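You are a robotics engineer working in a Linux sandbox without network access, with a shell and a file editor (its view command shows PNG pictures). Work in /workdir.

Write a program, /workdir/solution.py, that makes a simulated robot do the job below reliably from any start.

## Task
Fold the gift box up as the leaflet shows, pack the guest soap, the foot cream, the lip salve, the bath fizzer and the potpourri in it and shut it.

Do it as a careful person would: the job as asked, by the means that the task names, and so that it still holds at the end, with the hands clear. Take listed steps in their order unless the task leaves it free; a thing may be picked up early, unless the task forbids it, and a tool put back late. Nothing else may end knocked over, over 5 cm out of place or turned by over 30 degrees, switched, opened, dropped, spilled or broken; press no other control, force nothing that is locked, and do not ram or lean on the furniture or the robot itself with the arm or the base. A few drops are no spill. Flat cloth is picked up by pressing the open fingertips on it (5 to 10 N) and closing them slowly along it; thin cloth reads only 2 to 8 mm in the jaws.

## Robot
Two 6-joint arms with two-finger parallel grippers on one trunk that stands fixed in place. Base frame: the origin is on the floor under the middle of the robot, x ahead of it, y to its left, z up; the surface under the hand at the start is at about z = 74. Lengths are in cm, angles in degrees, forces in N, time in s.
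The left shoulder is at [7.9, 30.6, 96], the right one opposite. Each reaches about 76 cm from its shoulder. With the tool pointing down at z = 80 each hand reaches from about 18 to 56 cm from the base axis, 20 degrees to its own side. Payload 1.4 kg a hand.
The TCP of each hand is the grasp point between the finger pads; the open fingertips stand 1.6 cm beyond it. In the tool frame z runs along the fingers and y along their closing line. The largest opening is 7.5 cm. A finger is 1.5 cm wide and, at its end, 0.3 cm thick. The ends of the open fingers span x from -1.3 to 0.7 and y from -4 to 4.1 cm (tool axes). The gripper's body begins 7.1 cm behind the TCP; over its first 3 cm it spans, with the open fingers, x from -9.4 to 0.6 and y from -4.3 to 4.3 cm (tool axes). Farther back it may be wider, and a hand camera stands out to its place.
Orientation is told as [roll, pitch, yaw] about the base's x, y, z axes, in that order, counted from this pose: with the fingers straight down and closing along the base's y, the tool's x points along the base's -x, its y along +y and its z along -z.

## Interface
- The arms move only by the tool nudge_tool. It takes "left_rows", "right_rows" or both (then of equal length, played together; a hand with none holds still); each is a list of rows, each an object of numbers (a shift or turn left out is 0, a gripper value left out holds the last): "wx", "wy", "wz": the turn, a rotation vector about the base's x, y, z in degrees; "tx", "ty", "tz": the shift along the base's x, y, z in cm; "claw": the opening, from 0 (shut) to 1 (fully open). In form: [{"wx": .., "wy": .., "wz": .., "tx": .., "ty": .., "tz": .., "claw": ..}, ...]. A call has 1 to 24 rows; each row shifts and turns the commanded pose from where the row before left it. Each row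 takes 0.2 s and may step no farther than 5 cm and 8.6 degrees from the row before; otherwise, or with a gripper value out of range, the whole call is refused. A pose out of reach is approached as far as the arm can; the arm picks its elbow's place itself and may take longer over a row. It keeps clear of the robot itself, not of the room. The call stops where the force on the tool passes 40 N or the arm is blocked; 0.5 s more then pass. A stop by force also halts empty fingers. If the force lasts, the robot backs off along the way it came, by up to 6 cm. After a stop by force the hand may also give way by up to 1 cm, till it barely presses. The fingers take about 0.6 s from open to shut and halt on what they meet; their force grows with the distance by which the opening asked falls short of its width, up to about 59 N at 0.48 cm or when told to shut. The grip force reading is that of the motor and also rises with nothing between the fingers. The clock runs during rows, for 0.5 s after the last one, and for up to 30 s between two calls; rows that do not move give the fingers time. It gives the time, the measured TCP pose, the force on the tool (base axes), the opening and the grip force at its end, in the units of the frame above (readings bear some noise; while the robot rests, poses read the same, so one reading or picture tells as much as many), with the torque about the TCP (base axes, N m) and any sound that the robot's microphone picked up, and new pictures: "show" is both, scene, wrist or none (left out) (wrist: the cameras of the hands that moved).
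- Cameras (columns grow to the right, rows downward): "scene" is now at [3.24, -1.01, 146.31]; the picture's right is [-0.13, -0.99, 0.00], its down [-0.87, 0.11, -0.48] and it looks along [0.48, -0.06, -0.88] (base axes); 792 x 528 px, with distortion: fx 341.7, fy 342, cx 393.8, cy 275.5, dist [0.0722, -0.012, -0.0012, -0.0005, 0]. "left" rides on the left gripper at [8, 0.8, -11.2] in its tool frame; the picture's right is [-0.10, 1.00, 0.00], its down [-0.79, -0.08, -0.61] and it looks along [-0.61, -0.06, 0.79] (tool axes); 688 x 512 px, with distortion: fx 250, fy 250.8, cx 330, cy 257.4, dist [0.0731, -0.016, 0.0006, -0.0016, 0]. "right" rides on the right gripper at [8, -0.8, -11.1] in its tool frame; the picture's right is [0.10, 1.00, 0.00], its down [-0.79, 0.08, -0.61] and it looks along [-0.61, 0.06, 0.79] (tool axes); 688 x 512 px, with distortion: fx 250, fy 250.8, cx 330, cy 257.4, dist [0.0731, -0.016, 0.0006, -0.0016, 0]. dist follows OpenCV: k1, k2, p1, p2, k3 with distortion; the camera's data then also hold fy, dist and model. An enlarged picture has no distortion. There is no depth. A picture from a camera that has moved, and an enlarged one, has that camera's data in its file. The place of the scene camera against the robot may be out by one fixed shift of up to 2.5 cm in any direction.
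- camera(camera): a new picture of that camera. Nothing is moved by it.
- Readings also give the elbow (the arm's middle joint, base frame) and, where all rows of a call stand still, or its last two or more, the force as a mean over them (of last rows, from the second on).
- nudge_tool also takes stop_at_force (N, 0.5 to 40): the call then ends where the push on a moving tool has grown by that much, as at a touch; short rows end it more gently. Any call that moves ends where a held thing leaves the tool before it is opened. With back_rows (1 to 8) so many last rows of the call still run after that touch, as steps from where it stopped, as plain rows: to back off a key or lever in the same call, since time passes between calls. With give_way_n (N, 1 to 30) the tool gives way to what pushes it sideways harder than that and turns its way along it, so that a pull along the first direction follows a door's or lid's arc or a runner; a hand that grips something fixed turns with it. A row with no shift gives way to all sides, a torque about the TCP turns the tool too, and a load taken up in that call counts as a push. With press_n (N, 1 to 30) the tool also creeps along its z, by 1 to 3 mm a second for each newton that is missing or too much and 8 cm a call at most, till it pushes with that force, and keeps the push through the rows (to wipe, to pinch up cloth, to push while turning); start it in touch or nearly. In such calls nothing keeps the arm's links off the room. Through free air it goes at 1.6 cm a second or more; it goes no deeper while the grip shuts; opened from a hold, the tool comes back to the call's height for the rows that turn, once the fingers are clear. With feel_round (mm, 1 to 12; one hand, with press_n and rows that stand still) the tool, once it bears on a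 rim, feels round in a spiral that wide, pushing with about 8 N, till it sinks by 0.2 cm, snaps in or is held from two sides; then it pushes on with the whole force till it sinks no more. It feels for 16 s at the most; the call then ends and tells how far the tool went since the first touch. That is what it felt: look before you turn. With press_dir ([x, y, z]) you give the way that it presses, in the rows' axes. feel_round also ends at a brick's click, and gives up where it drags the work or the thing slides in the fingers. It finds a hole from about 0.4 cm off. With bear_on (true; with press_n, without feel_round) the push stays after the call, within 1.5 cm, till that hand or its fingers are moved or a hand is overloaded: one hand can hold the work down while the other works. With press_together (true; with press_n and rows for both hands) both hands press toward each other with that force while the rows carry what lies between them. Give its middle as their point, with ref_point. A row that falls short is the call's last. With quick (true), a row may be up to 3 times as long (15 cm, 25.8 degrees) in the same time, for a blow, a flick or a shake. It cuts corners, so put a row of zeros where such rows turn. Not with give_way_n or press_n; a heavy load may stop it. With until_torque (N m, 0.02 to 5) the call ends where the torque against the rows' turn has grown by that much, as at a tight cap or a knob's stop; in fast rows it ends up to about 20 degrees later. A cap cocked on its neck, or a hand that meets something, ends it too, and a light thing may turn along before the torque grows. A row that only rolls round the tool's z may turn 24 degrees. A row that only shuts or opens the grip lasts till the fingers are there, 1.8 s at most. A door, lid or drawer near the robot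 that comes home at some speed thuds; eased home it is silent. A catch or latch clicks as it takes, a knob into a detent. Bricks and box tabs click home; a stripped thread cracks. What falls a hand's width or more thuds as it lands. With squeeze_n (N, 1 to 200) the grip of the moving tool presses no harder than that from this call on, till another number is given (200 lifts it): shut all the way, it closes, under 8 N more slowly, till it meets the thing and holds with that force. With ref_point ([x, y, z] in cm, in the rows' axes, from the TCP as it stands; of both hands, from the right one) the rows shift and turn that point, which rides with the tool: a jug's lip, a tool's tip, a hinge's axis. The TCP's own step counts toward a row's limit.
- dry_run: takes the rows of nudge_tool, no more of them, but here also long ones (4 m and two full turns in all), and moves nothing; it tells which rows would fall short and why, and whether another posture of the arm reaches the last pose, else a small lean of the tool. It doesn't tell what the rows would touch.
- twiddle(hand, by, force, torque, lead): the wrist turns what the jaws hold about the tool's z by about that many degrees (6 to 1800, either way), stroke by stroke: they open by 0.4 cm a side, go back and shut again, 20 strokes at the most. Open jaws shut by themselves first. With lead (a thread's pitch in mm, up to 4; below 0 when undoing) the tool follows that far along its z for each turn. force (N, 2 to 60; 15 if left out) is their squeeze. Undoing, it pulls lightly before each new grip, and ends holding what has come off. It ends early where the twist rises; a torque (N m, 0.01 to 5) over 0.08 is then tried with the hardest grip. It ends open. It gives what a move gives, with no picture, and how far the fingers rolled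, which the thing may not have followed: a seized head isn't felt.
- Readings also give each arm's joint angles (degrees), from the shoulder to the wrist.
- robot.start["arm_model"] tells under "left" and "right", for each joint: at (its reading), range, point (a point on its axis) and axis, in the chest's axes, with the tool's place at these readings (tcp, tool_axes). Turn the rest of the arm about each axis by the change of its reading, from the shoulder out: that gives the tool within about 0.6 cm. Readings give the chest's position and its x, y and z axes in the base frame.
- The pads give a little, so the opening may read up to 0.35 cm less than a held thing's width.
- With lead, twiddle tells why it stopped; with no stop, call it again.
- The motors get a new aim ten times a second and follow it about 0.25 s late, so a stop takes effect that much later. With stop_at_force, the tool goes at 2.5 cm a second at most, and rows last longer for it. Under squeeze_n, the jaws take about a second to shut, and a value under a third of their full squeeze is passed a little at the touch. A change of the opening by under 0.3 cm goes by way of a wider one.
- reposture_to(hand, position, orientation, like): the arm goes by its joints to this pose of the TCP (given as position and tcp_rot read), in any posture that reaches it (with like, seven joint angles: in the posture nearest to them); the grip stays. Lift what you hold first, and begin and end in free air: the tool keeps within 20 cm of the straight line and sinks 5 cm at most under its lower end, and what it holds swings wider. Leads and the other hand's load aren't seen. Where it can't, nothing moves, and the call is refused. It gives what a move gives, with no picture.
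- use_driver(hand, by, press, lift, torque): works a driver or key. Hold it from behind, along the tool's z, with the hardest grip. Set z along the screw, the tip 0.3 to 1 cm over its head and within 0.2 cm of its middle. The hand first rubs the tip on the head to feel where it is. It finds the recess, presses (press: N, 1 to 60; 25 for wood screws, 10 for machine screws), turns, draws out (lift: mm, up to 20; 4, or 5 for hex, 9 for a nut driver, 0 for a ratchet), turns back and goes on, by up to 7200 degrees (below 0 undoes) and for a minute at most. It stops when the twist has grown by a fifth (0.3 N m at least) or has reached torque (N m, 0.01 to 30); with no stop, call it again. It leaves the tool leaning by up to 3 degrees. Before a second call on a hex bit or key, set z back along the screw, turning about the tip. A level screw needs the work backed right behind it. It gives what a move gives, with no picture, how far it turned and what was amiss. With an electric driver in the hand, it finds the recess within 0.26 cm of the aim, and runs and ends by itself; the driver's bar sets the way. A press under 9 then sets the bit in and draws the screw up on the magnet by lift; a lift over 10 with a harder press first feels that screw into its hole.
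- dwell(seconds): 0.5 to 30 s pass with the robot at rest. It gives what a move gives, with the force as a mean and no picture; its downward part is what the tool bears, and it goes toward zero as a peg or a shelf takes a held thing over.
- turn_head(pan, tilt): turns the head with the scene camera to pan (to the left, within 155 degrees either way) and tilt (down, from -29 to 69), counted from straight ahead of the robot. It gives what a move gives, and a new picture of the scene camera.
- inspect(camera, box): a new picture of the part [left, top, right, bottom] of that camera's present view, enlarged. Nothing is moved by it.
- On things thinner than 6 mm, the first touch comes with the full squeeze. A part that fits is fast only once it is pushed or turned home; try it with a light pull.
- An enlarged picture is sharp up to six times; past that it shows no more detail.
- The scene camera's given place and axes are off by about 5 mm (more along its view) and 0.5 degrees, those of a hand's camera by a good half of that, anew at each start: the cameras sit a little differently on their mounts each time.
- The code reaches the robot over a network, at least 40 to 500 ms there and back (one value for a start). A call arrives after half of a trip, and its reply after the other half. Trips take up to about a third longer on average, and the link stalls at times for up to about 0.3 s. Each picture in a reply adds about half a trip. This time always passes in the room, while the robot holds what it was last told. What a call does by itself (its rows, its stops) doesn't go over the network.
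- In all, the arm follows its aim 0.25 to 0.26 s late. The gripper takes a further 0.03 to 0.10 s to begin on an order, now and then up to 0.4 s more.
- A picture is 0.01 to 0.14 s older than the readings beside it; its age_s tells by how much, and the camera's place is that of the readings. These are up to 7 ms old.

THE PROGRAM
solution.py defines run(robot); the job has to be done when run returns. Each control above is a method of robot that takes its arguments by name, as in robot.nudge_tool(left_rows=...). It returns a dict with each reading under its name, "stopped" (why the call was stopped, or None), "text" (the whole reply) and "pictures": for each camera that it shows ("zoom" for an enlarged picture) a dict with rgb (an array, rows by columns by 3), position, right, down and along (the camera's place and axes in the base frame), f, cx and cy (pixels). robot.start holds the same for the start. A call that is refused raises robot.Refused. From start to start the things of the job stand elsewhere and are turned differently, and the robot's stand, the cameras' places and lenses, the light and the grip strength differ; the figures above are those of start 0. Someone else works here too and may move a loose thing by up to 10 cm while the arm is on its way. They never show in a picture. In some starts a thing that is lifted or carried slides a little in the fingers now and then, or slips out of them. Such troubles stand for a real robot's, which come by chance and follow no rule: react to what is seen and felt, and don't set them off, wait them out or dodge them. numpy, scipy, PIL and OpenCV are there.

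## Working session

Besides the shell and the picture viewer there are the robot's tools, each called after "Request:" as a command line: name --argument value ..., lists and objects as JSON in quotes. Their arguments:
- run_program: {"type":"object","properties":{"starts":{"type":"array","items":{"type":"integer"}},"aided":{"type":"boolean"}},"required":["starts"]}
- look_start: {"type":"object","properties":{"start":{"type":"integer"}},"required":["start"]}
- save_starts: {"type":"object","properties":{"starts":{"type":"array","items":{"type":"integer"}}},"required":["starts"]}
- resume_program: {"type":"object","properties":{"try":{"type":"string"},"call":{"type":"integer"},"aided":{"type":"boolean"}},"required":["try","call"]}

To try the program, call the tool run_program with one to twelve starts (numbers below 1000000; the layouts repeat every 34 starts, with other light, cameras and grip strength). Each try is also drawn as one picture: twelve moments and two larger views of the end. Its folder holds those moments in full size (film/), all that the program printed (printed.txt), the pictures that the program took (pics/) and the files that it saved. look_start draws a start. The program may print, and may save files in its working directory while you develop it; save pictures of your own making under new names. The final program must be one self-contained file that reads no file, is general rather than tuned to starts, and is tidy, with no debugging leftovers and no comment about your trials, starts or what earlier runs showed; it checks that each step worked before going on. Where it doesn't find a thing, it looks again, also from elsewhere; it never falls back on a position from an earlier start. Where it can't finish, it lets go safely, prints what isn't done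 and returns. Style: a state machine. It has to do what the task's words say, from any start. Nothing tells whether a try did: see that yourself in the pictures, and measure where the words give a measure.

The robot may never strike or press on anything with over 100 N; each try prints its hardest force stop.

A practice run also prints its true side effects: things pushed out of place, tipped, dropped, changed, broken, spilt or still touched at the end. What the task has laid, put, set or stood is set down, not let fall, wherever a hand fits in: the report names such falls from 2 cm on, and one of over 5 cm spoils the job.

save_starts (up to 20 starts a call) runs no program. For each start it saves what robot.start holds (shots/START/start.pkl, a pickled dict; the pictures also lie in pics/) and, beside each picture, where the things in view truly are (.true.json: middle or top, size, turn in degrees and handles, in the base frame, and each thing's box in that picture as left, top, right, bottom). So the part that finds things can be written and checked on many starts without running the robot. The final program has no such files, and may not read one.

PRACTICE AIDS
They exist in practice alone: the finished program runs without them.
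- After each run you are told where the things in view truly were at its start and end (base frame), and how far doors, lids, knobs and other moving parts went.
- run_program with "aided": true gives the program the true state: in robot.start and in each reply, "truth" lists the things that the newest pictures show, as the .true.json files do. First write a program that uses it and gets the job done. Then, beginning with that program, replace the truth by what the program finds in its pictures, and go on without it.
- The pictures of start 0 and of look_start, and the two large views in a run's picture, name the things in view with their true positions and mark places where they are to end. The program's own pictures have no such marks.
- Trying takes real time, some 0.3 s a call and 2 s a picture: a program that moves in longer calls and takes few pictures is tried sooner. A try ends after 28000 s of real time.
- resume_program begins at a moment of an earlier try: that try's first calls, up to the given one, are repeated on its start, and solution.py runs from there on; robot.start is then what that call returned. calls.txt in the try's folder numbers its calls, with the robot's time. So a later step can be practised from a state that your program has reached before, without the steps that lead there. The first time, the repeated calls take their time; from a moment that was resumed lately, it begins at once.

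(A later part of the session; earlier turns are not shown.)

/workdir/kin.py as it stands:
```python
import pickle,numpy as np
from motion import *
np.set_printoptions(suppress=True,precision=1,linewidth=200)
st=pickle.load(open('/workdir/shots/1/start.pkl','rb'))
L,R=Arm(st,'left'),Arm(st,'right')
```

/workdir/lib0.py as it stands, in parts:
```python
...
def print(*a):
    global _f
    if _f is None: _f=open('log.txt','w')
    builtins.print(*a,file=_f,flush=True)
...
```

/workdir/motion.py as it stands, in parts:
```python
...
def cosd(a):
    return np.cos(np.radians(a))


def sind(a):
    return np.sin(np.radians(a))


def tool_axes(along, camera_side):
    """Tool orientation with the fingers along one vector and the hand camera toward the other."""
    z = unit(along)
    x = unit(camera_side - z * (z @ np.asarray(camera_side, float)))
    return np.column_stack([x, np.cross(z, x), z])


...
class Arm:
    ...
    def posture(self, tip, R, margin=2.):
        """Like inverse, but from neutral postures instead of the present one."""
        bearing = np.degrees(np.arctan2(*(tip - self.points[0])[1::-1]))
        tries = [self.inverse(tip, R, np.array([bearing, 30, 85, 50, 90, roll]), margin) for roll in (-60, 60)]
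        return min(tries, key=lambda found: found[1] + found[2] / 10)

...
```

View /workdir/pics/m.png

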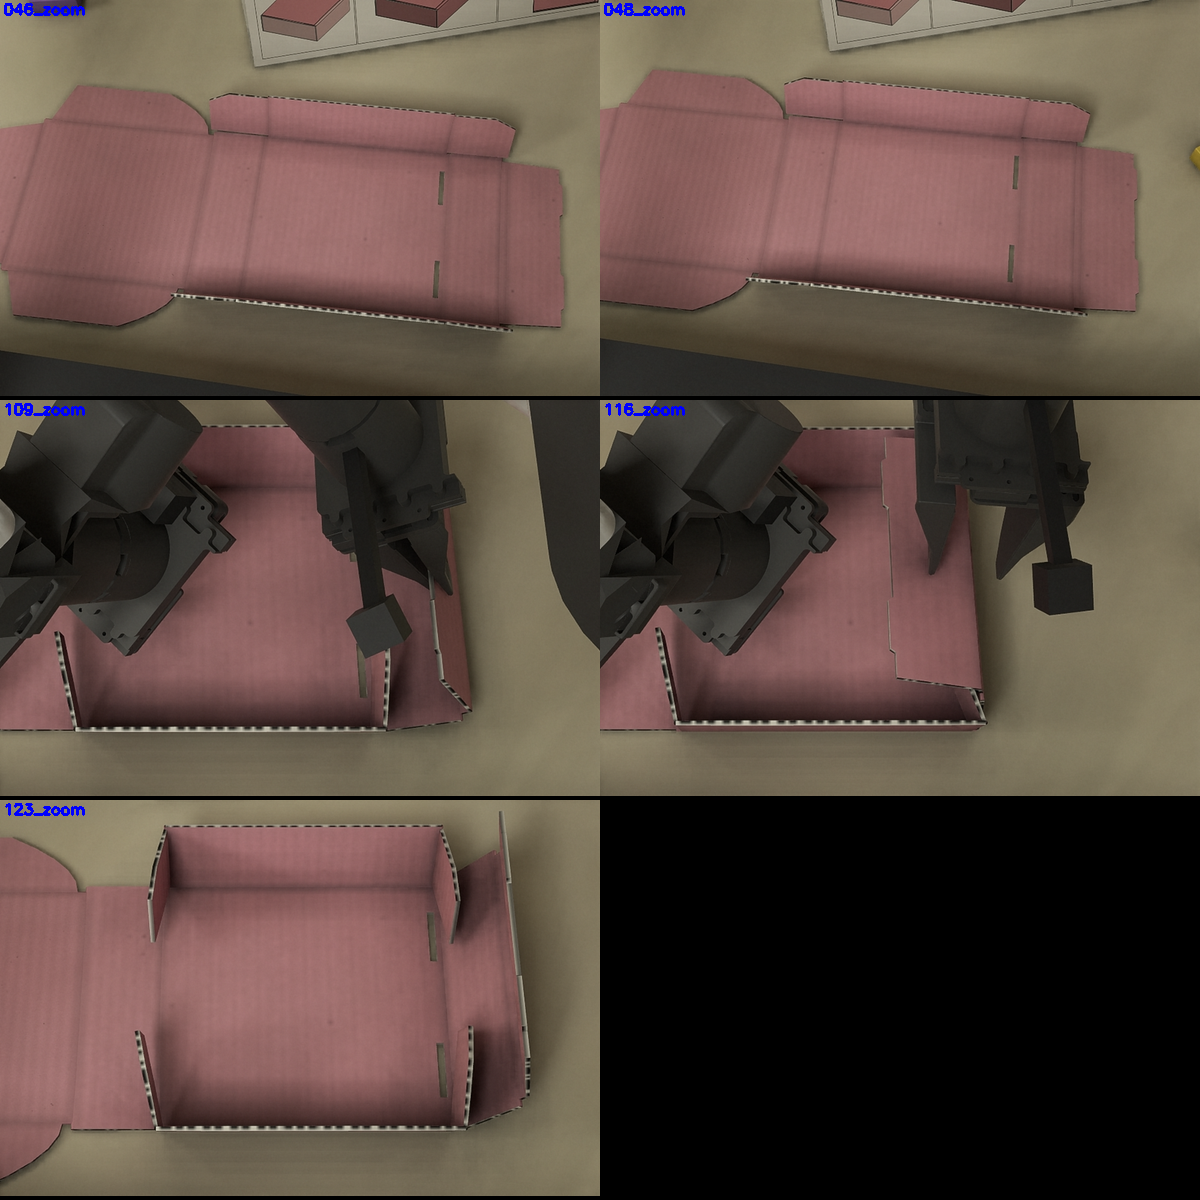

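```bash
cd /workdir
python3 - <<'E'
from kin import *
for bx,by in[(36,2),(38,-3),(40,-6)]:
 for name,arm,s,c in[('near R',R,-1,-1),('near L',L,-1,1),('far L',L,1,1),('far R',R,1,-1)]:
  for y in(0,5):
    o=[]
    for lean in(0,22,30,38,45):
        ok=[]
        for a in range(60,171,5):
            u=np.array([s*cosd(a),0,sind(a)]);cam=np.array([0,c,0.])
            r=arm.posture(np.array([bx+8.66*s,by+c*y,74])+3*u,tool_axes(-(u*cosd(lean)+cam*sind(lean)),cam))
            if r[1]<.2 and r[2]<1.5: ok.append(a)
        o.append((ok[0],ok[-1],len(ok)) if ok else None)
    print(name,y,(bx,by),o)
E
```

```text
near R 0 (36, 2) [(60, 120, 13), (60, 140, 17), (60, 145, 18), (60, 155, 20), (60, 160, 21)]
near R 5 (36, 2) [(60, 125, 14), (60, 140, 17), (60, 145, 18), (60, 150, 19), (60, 155, 20)]
near L 0 (36, 2) [(60, 125, 14), (60, 140, 17), (60, 145, 18), (60, 150, 19), (60, 155, 20)]
near L 5 (36, 2) [(60, 130, 15), (60, 140, 17), (60, 145, 18), (60, 150, 19), (60, 155, 20)]
far L 0 (36, 2) [(85, 170, 18), (70, 160, 19), (65, 155, 19), (60, 150, 19), (60, 150, 19)]
far L 5 (36, 2) [(80, 170, 19), (70, 155, 18), (65, 150, 18), (60, 150, 19), (60, 145, 18)]
far R 0 (36, 2) [(90, 170, 17), (75, 165, 19), (70, 160, 19), (65, 155, 19), (60, 155, 20)]
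far R 5 (36, 2) [(80, 170, 19), (70, 160, 19), (65, 155, 19), (60, 150, 19), (60, 150, 19)]
near R 0 (38, -3) [(60, 125, 14), (60, 140, 17), (60, 145, 18), (60, 150, 19), (60, 155, 20)]
near R 5 (38, -3) [(60, 130, 15), (60, 140, 17), (60, 145, 18), (60, 145, 18), (60, 150, 19)]
near L 0 (38, -3) [(60, 115, 12), (60, 135, 16), (60, 140, 17), (60, 150, 19), (60, 155, 20)]
near L 5 (38, -3) [(60, 125, 14), (60, 140, 17), (60, 145, 18), (60, 150, 19), (60, 155, 20)]
far L 0 (38, -3) [(95, 170, 16), (80, 165, 18), (75, 165, 19), (70, 160, 19), (65, 155, 19)]
far L 5 (38, -3) [(85, 170, 18), (75, 160, 18), (70, 155, 18), (65, 155, 19), (60, 150, 19)]
far R 0 (38, -3) [(85, 170, 18), (75, 160, 18), (70, 155, 18), (65, 155, 19), (60, 150, 19)]
far R 5 (38, -3) [(80, 165, 18), (70, 155, 18), (70, 150, 17), (65, 150, 18), (60, 150, 19)]
near R 0 (40, -6) [(60, 125, 14), (60, 135, 16), (60, 140, 17), (60, 145, 18), (60, 150, 19)]
near R 5 (40, -6) [(60, 125, 14), (60, 135, 16), (60, 140, 17), (60, 140, 17), (60, 145, 18)]
near L 0 (40, -6) [(60, 110, 11), (60, 130, 15), (60, 135, 16), (60, 145, 18), (60, 150, 19)]
near L 5 (40, -6) [(60, 115, 12), (60, 135, 16), (60, 140, 17), (60, 145, 18), (60, 150, 19)]
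far L 0 (40, -6) [(105, 170, 14), (90, 170, 17), (85, 170, 18), (75, 165, 19), (70, 160, 19)]
far L 5 (40, -6) [(95, 170, 16), (80, 165, 18), (80, 160, 17), (75, 160, 18), (70, 155, 18)]
far R 0 (40, -6) [(85, 170, 18), (75, 160, 18), (70, 155, 18), (70, 155, 18), (65, 150, 18)]
far R 5 (40, -6) [(80, 165, 18), (75, 155, 17), (70, 150, 17), (70, 150, 17), (65, 150, 18)]
```

```bash
cd /workdir; ls; cat motion.py
```

```text
__pycache__
bite.py
dbg.py
geo.py
kin.py
last.sh
lib0.py
lib1.py
mont.py
motion.py
pics
rect.py
runs
shots
solution.py
start0
steps.py
sum.py
sysid.py
vis.py
import numpy as np
from scipy.spatial.transform import Rotation

UP = np.array([0., 0., 1.])
TOOL_DOWN = np.diag([-1., 1., -1.])
TIP = np.array([-0.3, 0., 1.6])
OPEN = 7.5
JOINTS = [0, 1, 3, 4, 5, 6]
JOINT_STIFFNESS = np.array([80., 80., 80., 10., 10., 10.])
JOINT_LAG = np.array([.23, .58, .54, .42, .42, .4])
JOINT_SAG = np.array([0., 0., .2, -.12, 0., 0.])


def unit(v):
    v = np.asarray(v, float)
    return v / np.linalg.norm(v)


def turn(vector):
    """Rotation matrix of a rotation vector in degrees."""
    return Rotation.from_rotvec(np.radians(vector)).as_matrix()


def turn_of(matrix):
    return np.degrees(Rotation.from_matrix(matrix).as_rotvec())


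def cosd(a):
    return np.cos(np.radians(a))


def sind(a):
    return np.sin(np.radians(a))


def tool_axes(along, camera_side):
    """Tool orientation with the fingers along one vector and the hand camera toward the other."""
    z = unit(along)
    x = unit(camera_side - z * (z @ np.asarray(camera_side, float)))
    return np.column_stack([x, np.cross(z, x), z])


class Trouble(Exception):
    """A step did not go as planned."""


class Arm:
    """Kinematics of one arm, the pose wanted of its fingertips and the command that yields it."""

    def __init__(self, start, name):
        model = start['arm_model'][name]
        chest = np.array(start['chest position'])
        self.name = name
        self.side = 1 if name == 'left' else -1
        self.q_model = np.array(model['at'])[JOINTS]
        self.low, self.high = np.array(model['range'], float)[JOINTS].T
        self.low[2] = 15
        self.points = np.array(model['point'])[JOINTS] + chest
        self.axes = np.array([unit(a) for a in np.array(model['axis'])[JOINTS]])
        self.cross = [np.cross(np.eye(3), a) for a in self.axes]
        self.model_R = Rotation.from_matrix(np.array(model['tool_axes']).T).as_matrix()
        self.model_tip = np.array(model['tcp']) + chest + self.model_R @ TIP
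        self.read(start)
        self.width = min(OPEN, self.opening)
        self.restart()

    def read(self, reply):
        self.seen_R = Rotation.from_euler('xyz', reply[self.name + '_tcp_rot'], degrees=True).as_matrix() @ TOOL_DOWN
        self.seen_tip = np.array(reply[self.name + '_position']) + self.seen_R @ TIP
        self.seen_q = np.array(reply[self.name + '_joint angles'])[JOINTS]
        self.felt = np.array(reply[self.name + '_force'])
        self.opening = reply[self.name + '_grip_width']

    def restart(self):
        """Take the measured pose as both the wanted and the commanded one."""
        self.q, self.tip, self.R = self.seen_q, self.seen_tip, self.seen_R
        self.command = self.tip - self.R @ TIP, self.R
        self.load = np.zeros(6)
        self.heading = np.zeros(6)

    def forward(self, q):
        """Fingertip, tool axes, and each joint's axis and place."""
        R, shift, axes, points = np.eye(3), np.zeros(3), [], []
        for axis, point, K, angle in zip(self.axes, self.points, self.cross, np.radians(q - self.q_model)):
            axes.append(R @ axis)
            points.append(R @ point + shift)
            R = R @ (np.eye(3) + np.sin(angle) * K + (1 - np.cos(angle)) * K @ K)
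            shift = points[-1] - R @ point
        return R @ self.model_tip + shift, R @ self.model_R, np.array(axes), np.array(points)

    def inverse(self, tip, R, q, margin=2.):
        """Joint angles for a pose, and what is missed in cm and degrees. The place counts for more than the turn."""
        low, high = self.low + margin, self.high - margin
        q = np.clip(q, low, high)
        for _ in range(50):
            at, axes_now, axes, points = self.forward(q)
            error = np.r_[tip - at, 3 * np.radians(turn_of(R @ axes_now.T))]
            J = np.vstack([np.cross(axes, at - points).T, 3 * axes.T])
            for _ in range(2):
                step = np.degrees(np.linalg.solve(J.T @ J + .3 * np.eye(6), J.T @ error))
                J[:, ((q <= low) & (step < 0)) | ((q >= high) & (step > 0))] = 0
            if abs(step).max() < .02:
                break
            q = np.clip(q + step * min(1, 12 / abs(step).max()), low, high)
        return q, np.linalg.norm(error[:3]), np.degrees(np.linalg.norm(error[3:]) / 3)

    def posture(self, tip, R, margin=2.):
        """Like inverse, but from neutral postures instead of the present one."""
        bearing = np.degrees(np.arctan2(*(tip - self.points[0])[1::-1]))
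        tries = [self.inverse(tip, R, np.array([bearing, 30, 85, 50, 90, roll]), margin) for roll in (-60, 60)]
        return min(tries, key=lambda found: found[1] + found[2] / 10)

    def row(self, q, width, load):
        """The row that brings the soft joints to q while the fingertips exert this force (N) and moment (N cm)."""
        self.heading = np.clip(self.heading + (q - self.q) / .3, -1, 1)
        self.q = q
        tip, _, axes, points = self.forward(q)
        spring = np.degrees((np.cross(axes, tip - points) @ load[:3] + axes @ load[3:]) / 100 / JOINT_STIFFNESS)
        aim = np.clip(q + spring + JOINT_LAG * self.heading - JOINT_SAG, self.low + .7, self.high - .7)
        tip, R = self.forward(aim)[:2]
        shift, spin = tip - R @ TIP - self.command[0], turn_of(R @ self.command[1].T)
        share = 1 / max(1, np.linalg.norm(shift) / 4.9, np.linalg.norm(spin) / 8.5)
        self.command = self.command[0] + share * shift, turn(share * spin) @ self.command[1]
        values = [*share * shift, *share * spin, np.clip(width / OPEN, 0, 1)]
        return dict(zip(('tx', 'ty', 'tz', 'wx', 'wy', 'wz', 'claw'), map(float, values)))


class Aim:
    """A way point of one hand. What is left out stays as it is."""

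    def __init__(self, tip=None, R=None, width=None, force=None, lever=(0, 0, 0)):
        self.values = tip, R, width, None if force is None else np.r_[force, np.cross(lever, force)]

    def resolve(self, arm):
        now = arm.tip, arm.R, arm.width, arm.load
        return [old if new is None else np.array(new, float) for new, old in zip(self.values, now)]


STAY = Aim()
NO_FORCE = np.zeros(3)


class Body:
    """Moves the two arms."""

    def __init__(self, robot):
        self.robot = robot
        self.left, self.right = self.arms = [Arm(robot.start, name) for name in ('left', 'right')]
        self.reply = robot.start

    def move(self, paths, step=2., swing=7., **options):
        """Straight lines through the way points {arm: [Aim, ...]}, at most step cm and swing degrees a row."""
        rows = {arm: [] for arm in paths}
        for i in range(max(map(len, paths.values()))):
            goals = {arm: (path[i] if i < len(path) else STAY).resolve(arm) for arm, path in paths.items()}
            count = max(max(np.linalg.norm(tip - arm.tip) / step, np.linalg.norm(turn_of(R @ arm.R.T)) / swing,
                            np.linalg.norm((load - arm.load)[:3]) / 4) for arm, (tip, R, _, load) in goals.items())
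            count = max(1, int(np.ceil(count - 1e-6)))
            for arm, (tip, R, width, load) in goals.items():
                spin = turn_of(R @ arm.R.T)
                for t in np.arange(1, count + 1) / count:
                    q, arm.missed_cm, arm.missed_deg = arm.inverse(arm.tip + (tip - arm.tip) * t, turn(spin * t) @ arm.R, arm.q)
                    rows[arm].append(arm.row(q, arm.width + (width - arm.width) * t, arm.load + (load - arm.load) * t))
                arm.tip, arm.R, arm.width, arm.load = tip, R, width, load
        self.send(rows, options)

    def travel(self, aims, **options):
        """Through free air by the joints, to {arm: Aim}."""
        goals = {arm: aim.resolve(arm) for arm, aim in aims.items()}
        ends = {arm: arm.posture(*goal[:2])[0] for arm, goal in goals.items()}
        count = 2
        for arm, end in ends.items():
            poses = [arm.forward(q)[:2] for q in np.linspace(arm.q, end, 9)]
            for (a, A), (b, B) in zip(poses, poses[1:]):
                count = max(count, 8 * np.linalg.norm(b - a) / 3.8, 8 * np.linalg.norm(turn_of(B @ A.T)) / 7.5)
        count = int(np.ceil(count))
        rows = {}
        for arm, (tip, R, width, _) in goals.items():
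            floor = min(arm.tip[2], tip[2])
            rows[arm] = []
            for q in np.linspace(arm.q, ends[arm], count + 1)[1:]:
                at, axes = arm.forward(q)[:2]
                if at[2] < floor:
                    q = arm.inverse(np.r_[at[:2], floor], axes, q)[0]
                rows[arm].append(arm.row(q, width, np.zeros(6)))
            arm.tip, arm.R, arm.width, arm.load = tip, R, width, np.zeros(6)
        self.send(rows, options)

    def send(self, rows, options):
        for first in range(0, max(map(len, rows.values())), 24):
            part = {arm.name + '_rows': own[first:first + 24] for arm, own in rows.items()}
            self.hear(self.robot.nudge_tool(**part, **options))
            short = [text for key, text in self.reply.items() if 'out of reach' in key]
            if self.reply['stopped'] or short:
                for arm in rows:
                    arm.restart()
                raise Trouble(self.reply['stopped'] or short[0])

    def hear(self, reply):
        self.reply = reply
        for arm in self.arms:
            arm.read(reply)
```

```bash
cd /workdir; cat dbg.py; cat steps.py; cat runs/027_start35/solution.py; cat runs/029_start35/solution.py; cat last.sh mont.py kin.py vis.py
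```

```text
# practice-only helpers
import os,builtins,numpy as np
from motion import *
np.set_printoptions(suppress=True,precision=2,linewidth=200)
START=int(os.getcwd().split('start')[-1].split('_')[0]) if 'start' in os.getcwd() else 0
_f=None
def log(*a):
    global _f
    if _f is None: _f=open('log.txt','w')
    builtins.print(*a,file=_f,flush=True)
AB={'left side':'Ls','right side':'Rs','left front ear':'Lfe','right front ear':'Rfe','left back ear':'Lbe','right back ear':'Rbe','front wall':'fw','wall top':'top','inner wall':'in','back wall':'bw','lid':'lid','left lid wing':'Lw','right lid wing':'Rw','lid flap':'flap'}
class DBody(Body):
    def __init__(s,robot):
        super().__init__(robot);s.T={};s.n=0;s.upd(robot.start);s.cam=None
    def upd(s,r):
        s.now={t['name'].replace('gift box ',''):t for t in r.get('truth',[])};s.T.update(s.now)
    def hear(s,r):
        super().hear(r);s.upd(r);s.n+=1
        ex={k:v for k,v in r.items() if not k.startswith(('left_','right_','chest','head','left joints','right joints','stops so')) and k not in('text','time','truth','pictures') and v}
        if ex: log('  !!',s.n,ex)
    def st(s,tag='',arms=(),box=None):
        o=f'[{s.n}] {tag}'
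        for a in arms:
            L=(lambda v:box.axes.T@v) if box else (lambda v:v)
            e=a.forward(a.q)
            o+=f' {a.name[0]}:{np.round(L(a.seen_tip-(box.centre if box else 0)),1)} e{np.round(L(a.seen_tip-a.tip),1)} r{np.round(L(turn_of(a.seen_R@a.R.T))).astype(int)} F{np.round(L(a.felt)).astype(int)} w{a.opening:.2f} g{s.reply[a.name+"_grasp_force"]:.0f}'
            if np.linalg.norm(turn_of(e[1]@a.R.T))>1: o+=f' MISS{np.round(a.q).astype(int)}'
        if 'gift box' in s.now: b=s.now['gift box'];o+=f' box{b["centre"]}{b["yaw"]:.0f}'+(f' t{b["tilt"]}' if b['tilt'] else '')
        o+=' '+' '.join(f'{v}={s.now[k]["now"]:.0f}' for k,v in AB.items() if abs(s.now.get(k,{}).get('now',0))>0.9)
        log(' '.join(o.split()).replace('[ ','['))
    def zoom(s,P,w=200):
        if s.cam is None:
            s.cam=s.robot.start['pictures'].get('scene')
            if s.cam is None: s.cam=s.robot.camera(camera='scene')['pictures']['scene'];s.n+=1
        c=s.cam;d=np.array(P)-c['position'];u=c['f']*(d@c['right'])/(d@c['along'])+c['cx'];v=c['f']*(d@c['down'])/(d@c['along'])+c['cy']
        u=np.clip(u,w/2,792-w/2);v=np.clip(v,w/3,528-w/3)
        r=s.robot.inspect(camera='scene',box=[int(u-w/2),int(v-w/3),int(u+w/2),int(v+w/3)]);s.n+=1;s.upd(r)
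        return r['pictures']['zoom']
    def tipzoom(s,arm,y,w=120):
        sg=arm.side;d=np.array([0.3,y,1.2])-[8,.8*sg,-11.15];r=np.array([-.1*sg,1,0]);dn=np.array([-.79,-.08*sg,-.61]);al=np.array([-.61,-.06*sg,.79])
        u=330+250*(d@r)/(d@al);v=257+250*(d@dn)/(d@al)
        r=s.robot.inspect(camera=arm.name,box=[int(u-w/2),int(v-w/3),int(u+w/2),int(v+w/3)]);s.n+=1
    def box(s):
        t=s.T['gift box'];y=t['yaw']
        return Frame(np.array(t['centre'][:2]+[74.]),y)
class Frame:
    def __init__(s,c,yaw):
        s.centre=c;s.axes=turn(UP*yaw)
        if abs(yaw)>90: s.axes=s.axes@np.diag([-1.,1,1])
    def at(s,*p): return s.centre+s.axes@np.array(p if len(p)>1 else p[0],float)
    def aim(s,p=None,z=None,x=None,w=None,F=None,lever=(0,0,0)):
        return Aim(None if p is None else s.at(p),None if z is None else tool_axes(s.axes@np.array(z,float),s.axes@np.array(x,float)),w,None if F is None else s.axes@np.array(F,float),s.axes@np.array(lever,float))
from dbg import *
X,Y=np.eye(3)[:2]
class Fold:
    """hand poses in the plane across one hinge"""
    def __init__(s,b,arm,f,out,cam,along,lean=0):
        s.b,s.arm,s.f,s.out,s.cam,s.along,s.lean=b,arm,f,out,cam,along,lean
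    def dir(s,a): return s.out*cosd(a)+UP*sind(a)
    def pose(s,p,tilt,w=None,F=None):
        u=s.dir(90-tilt)
        return s.f.aim(s.along+p+u*.9*abs(sind(s.lean)),-(u*cosd(s.lean)+s.cam*sind(s.lean)),s.cam,w,F)
    def outer(s,p,tilt,w,F=None,lean=None,yaw=0):
        lean=s.lean if lean is None else lean
        u=s.dir(90-tilt);c=s.cam*cosd(yaw)+s.dir(-tilt)*sind(yaw);n=s.dir(-tilt)*cosd(yaw)-s.cam*sind(yaw)
        x=c*cosd(lean)-u*sind(lean)
        return s.f.aim(s.along+p+.9*x-n*w/2,-(u*cosd(lean)+c*sind(lean)),x,w,F)
    def seen(s): return s.f.axes.T@(s.arm.seen_tip-s.f.centre)
    def st(s,t): s.b.st(t,[s.arm],s.f)
    def catch(s,reach,radius,H=4):
        b,arm,out=s.b,s.arm,s.out
        p=out*(reach+1.3);k=dict(lean=-5,yaw=10)
        b.travel({arm:s.outer(p+6*UP,7,7.5,**k)})
        b.move({arm:[s.outer(p+UP,7,7.5,**k)]})
        b.move({arm:[s.outer(p,7,7.5,**k),s.outer(p,7,7.5,-3*UP,**k),s.outer(out*(reach-1),7,7.5,-2*UP-H*out,**k),STAY]},step=.4);s.st('touch')
        x=s.seen()@out+3.5
        pivot=out*(min(x,reach)-radius)+.15*UP
        def at(a,t,e,off,w,F,**k): return s.outer(pivot+s.dir(a)*(radius-off)-s.dir(90-t)*e,t,w,F,**k)
        F=-H*out+.5*UP;a=90/radius
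        b.move({arm:[at(0,7,.15,1,7.5,F,**k),at(a,7,.15,1,7.5,F,**k),at(a,9,.15,1,7.5,F,yaw=10),at(2*a,12,.15,1,7.5,F)]},step=.6);s.st('rocked')
        return at
    def lift(s,reach,radius,slope,tilt,H=4):
        b,arm,out=s.b,s.arm,s.out;at=s.catch(reach,radius,H)
        b.move({arm:[at(20,14,.3,.5,7.5,-H*out+UP)]},step=.8);s.st('20')
        b.move({arm:[at(30,16,.5,0,6,-H*out+UP)]},step=.8);s.st('30')
        F=-2*s.dir(-tilt)
        b.move({arm:[at(slope,tilt,2.6,0,3.5,F)]},step=.8);s.st('up')
        b.move({arm:[at(slope,tilt,2.6,0,0,F),STAY,STAY]},step=.4,squeeze_n=200);s.st('grip')
        if arm.opening<.05: raise Trouble('missed')
    def held(s,hinge,a,rho=1.9): return s.pose(hinge+s.dir(a)*rho,90-a,0,0*UP)
def hold(b,arm,f,p,N=14,lean=20,F=0*UP):
    P=f.at(p);d=unit((P-arm.points[0])*[1,1,0])
    R=tool_axes(d*sind(lean)-UP*cosd(lean),-d)
    b.travel({arm:Aim(P+8*UP,R,0)})
    b.move({arm:[Aim(P+1.3*UP)]})
    b.move({arm:[Aim(P+.4*UP),Aim(force=-N*UP+f.axes@F)]},step=.4)
def unhold(b,arm,h=8): b.move({arm:[Aim(force=0*UP),Aim(arm.tip+h*UP)]})
park=lambda a:Aim([28,36*a.side,94],TOOL_DOWN)
def ear(b,arm,f,sx,sy,side,flip,b0,top,rho,u=3.0):
    up=sx*X*cosd(side)+UP*sind(side);inn=-sx*X*sind(side)+UP*cosd(side)
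    C=np.array([8.66*sx,8.82*sy,.15])
    def P(be,u,w=None,turn=None):
        d=lambda a:sy*Y*cosd(a)+inn*sind(a)
        return f.aim(C+up*u+d(be)*rho,-up,flip*d(be if turn is None else turn),w)
    b.travel({arm:P(b0/3,9,3.5,b0)})
    b.move({arm:[P(b0/3,u,3.5,b0),STAY,P(b0,u,0),STAY,STAY]},step=1.2);b.st('grip',[arm],f)
    last=b0
    for a in(90,120,top):
        b.move({arm:[P(e,u) for e in np.linspace(last,a,5)[1:]]});last=a;b.st(f'{a}',[arm],f)
    b.move({arm:[P(e,u) for e in np.linspace(top,90,5)[1:]]+[Aim(width=2.5),STAY,P(90,9)]});b.st('rest',[arm],f)

def front(b,arm,f):
    n=Fold(b,arm,f,-Y,-X,.9*X,22);at=n.catch(19.85,10.7,5);out=-Y
    b.move({arm:[at(30,10,.3,.5,6,-4*out+UP),at(50,5,.3,0,4,-3*out+UP)]},step=.8);n.st('50')
    b.move({arm:[at(70,0,.3,0,3,-2.5*out),at(88,0,.5,0,3,-2.5*out)]},step=.8);n.st('88')
    n.lean=0;n.along=0*X
    H=9.17*out+.15*UP
    def held(root,inner,w=0,rho=1.6): return n.pose(H+n.dir(root)*5.09+n.dir((root+inner)/2)*.68+n.dir(inner)*rho,90-inner,w,0*UP)
    b.move({arm:[at(88,0,3.2,0,3,-2.5*out-2*UP,lean=0),held(88,92),STAY,STAY]},step=.8);n.st('grip')
    b.move({arm:[held(70,100),held(50,110),held(30,115),held(8,120)]},step=1);n.st('knee');b.zoom(f.at(0,-5,2),200)
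    b.move({arm:[held(30,105),held(50,100),Aim(width=2.5),STAY,held(50,100,2.5,7)]},step=1);n.st('rest')
    def inner(o,z,t,w,F): return n.pose(H+o*out+z*UP+n.dir(-t)*w/2,t,w,F)
    b.move({arm:[inner(5.5,11,15,4.5,0*UP),inner(5,7,15,4.5,0*UP),inner(2.5,7,15,4.5,0*UP),inner(0,7.2,15,4.5,-1.5*out)]},step=1);n.st('a')
    b.move({arm:[inner(-3,6.4,15,4.5,-1*out-2*UP)]},step=.8);n.st('b')
    b.move({arm:[inner(-3.6,5,12,4.5,-5*UP)]},step=.6);n.st('c')
    b.move({arm:[inner(-3.3,3.2,6,3.8,-5*UP)]},step=.6);n.st('d');b.zoom(f.at(0,-5,2),200)
    b.move({arm:[inner(-2,2.2,0,2.3,-4*UP)]},step=.6);n.st('e')
    b.move({arm:[inner(-.35,1.6,0,0,-3*UP),STAY]},step=.6);n.st('f')
    b.move({arm:[Aim(width=4,force=0*UP),STAY,Aim(arm.tip+10*UP)]});n.st('g')
import sys; sys.path.insert(0,'/workdir')
from steps import *
def run(robot):
    b=DBody(robot);v=START//34;L,R=b.left,b.right
    b.travel({a:park(a) for a in b.arms})
    try:
        f=b.box()
        hold(b,L,f,[11.5,5,.3],F=-2*X);b.st('hold',[L],f)
        n=Fold(b,R,f,-X,-Y,-1*Y,22);n.lift(13.8,22.5,35,25)
        b.zoom(f.at(0,5,5),300)
        b.move({L:[Aim(force=0*UP),Aim(L.tip+4*UP),Aim(L.tip+[-2,15,14])]})
        Hn=-8.66*X+.3*UP
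        b.move({R:[n.held(Hn+3*UP,75),n.held(Hn,90)]});n.st('90')
        b.move({R:[n.held(Hn,115),n.held(Hn,136)]});n.st('136')
        b.move({R:[n.held(Hn-2*X,100),n.held(Hn-3*X,80)]});n.st('80')
        f=b.box()
        m=Fold(b,L,f,X,Y,6*Y,22);m.lift(13.8,22.5,42,16)
        b.zoom(f.at(0,5,5),300)
        b.move({R:[Aim(width=2),STAY,Aim(R.tip+8*UP)]});b.travel({R:park(R)})
        Hf=10*X+.3*UP
        b.move({L:[m.held(Hf+3*UP,80),m.held(Hf,95)]});m.st('95')
        b.move({L:[m.held(Hf,115),m.held(Hf,140)]});m.st('140')
        b.move({L:[m.held(Hf,100),m.held(Hf,78),Aim(width=2),STAY,Aim(L.tip+8*UP)]});m.st('rest')
        b.travel({L:park(L)});b.zoom(f.at(0,5,5),300);b.st('end')
    except Trouble as e: b.st('TROUBLE')
import sys; sys.path.insert(0,'/workdir')
from steps import *
def run(robot):
    b=DBody(robot);v=START//34;L,R=b.left,b.right
    try:
        b.zoom([36,5,75],300)
        f=b.box()
        hold(b,R,f,[0,-13,.3],N=12)
        ear(b,L,f,1,1,75,1,0,170,3.7)
        f=b.box()
        ear(b,L,f,-1,1,72,-1,35,170,2.6)
        b.travel({L:park(L)});unhold(b,R);b.travel({R:park(R)})
        f=b.box()
        hold(b,L,f,[0,13,.3],N=12)
        ear(b,R,f,1,-1,75,1,0,170,3.7)
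        f=b.box()
        ear(b,R,f,-1,-1,72,-1,35,170,2.6)
        unhold(b,L);b.travel({a:park(a) for a in b.arms});b.st('ears done')
        f=b.box()
        hold(b,L,f,[0,3,.3],N=15,lean=40,F=-2*Y)
        front(b,R,f)
        unhold(b,L,12);b.travel({a:park(a) for a in b.arms});b.zoom(f.at(0,0,2),200);b.st('end')
    except Trouble as e: b.st('TROUBLE')
for d in $(ls -d /workdir/runs/* | tail -${1:-1}); do echo "== $d"; cut -c1-${3:-200} $d/log.txt 2>/dev/null | tail -n ${2:-40}; tail -n 6 $d/printed.txt; done
import sys,glob,numpy as np,cv2
from PIL import Image
# mont.py run pattern cols width
run=sorted(glob.glob(f'runs/{sys.argv[1]}*'))[-1]
fs=sorted(f for p in sys.argv[2].split(',') for f in glob.glob(f'{run}/{p}'))
cols=int(sys.argv[3]) if len(sys.argv)>3 else 3;w=int(sys.argv[4]) if len(sys.argv)>4 else 520
if len(sys.argv)>5: a,b=sys.argv[5].split(':');fs=fs[int(a) if a else None:int(b) if b else None]
h=w*2//3;ims=[]
for f in fs:
    im=Image.open(f).convert('RGB');k=min(w/im.width,h/im.height);im=np.array(im.resize((int(im.width*k),int(im.height*k)),Image.LANCZOS))
    o=np.zeros((h,w,3),'u1');o[:im.shape[0],:im.shape[1]]=im
    cv2.putText(o,f.split('/')[-1][:-4],(3,14),0,.5,(0,0,255),2);ims.append(o)
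while len(ims)%cols: ims.append(0*ims[0])
Image.fromarray(np.vstack([np.hstack(ims[i:i+cols]) for i in range(0,len(ims),cols)])).save('pics/m.png');print(run,len(fs))
import pickle,numpy as np
from motion import *
np.set_printoptions(suppress=True,precision=1,linewidth=200)
st=pickle.load(open('/workdir/shots/1/start.pkl','rb'))
L,R=Arm(st,'left'),Arm(st,'right')
import json,numpy as np,cv2
from PIL import Image
def load(p):
    c=json.load(open(p+'.json')); c['rgb']=np.array(Image.open(p+'.png').convert('RGB'))
    for k in('position','right','down','along'): c[k]=np.array(c[k],float)
    return c
def proj(c,P):
    d=np.asarray(P,float)-c['position'];z=d@c['along'];x=d@c['right']/z;y=d@c['down']/z
    if c.get('dist') is not None:
        k1,k2,p1,p2,k3=c['dist'];r=x*x+y*y;s=1+k1*r+k2*r*r+k3*r**3
        x,y=x*s+2*p1*x*y+p2*(r+2*x*x),y*s+p1*(r+2*y*y)+2*p2*x*y
    return np.stack([c['f']*x+c['cx'],c.get('fy',c['f'])*y+c['cy']],-1)
```

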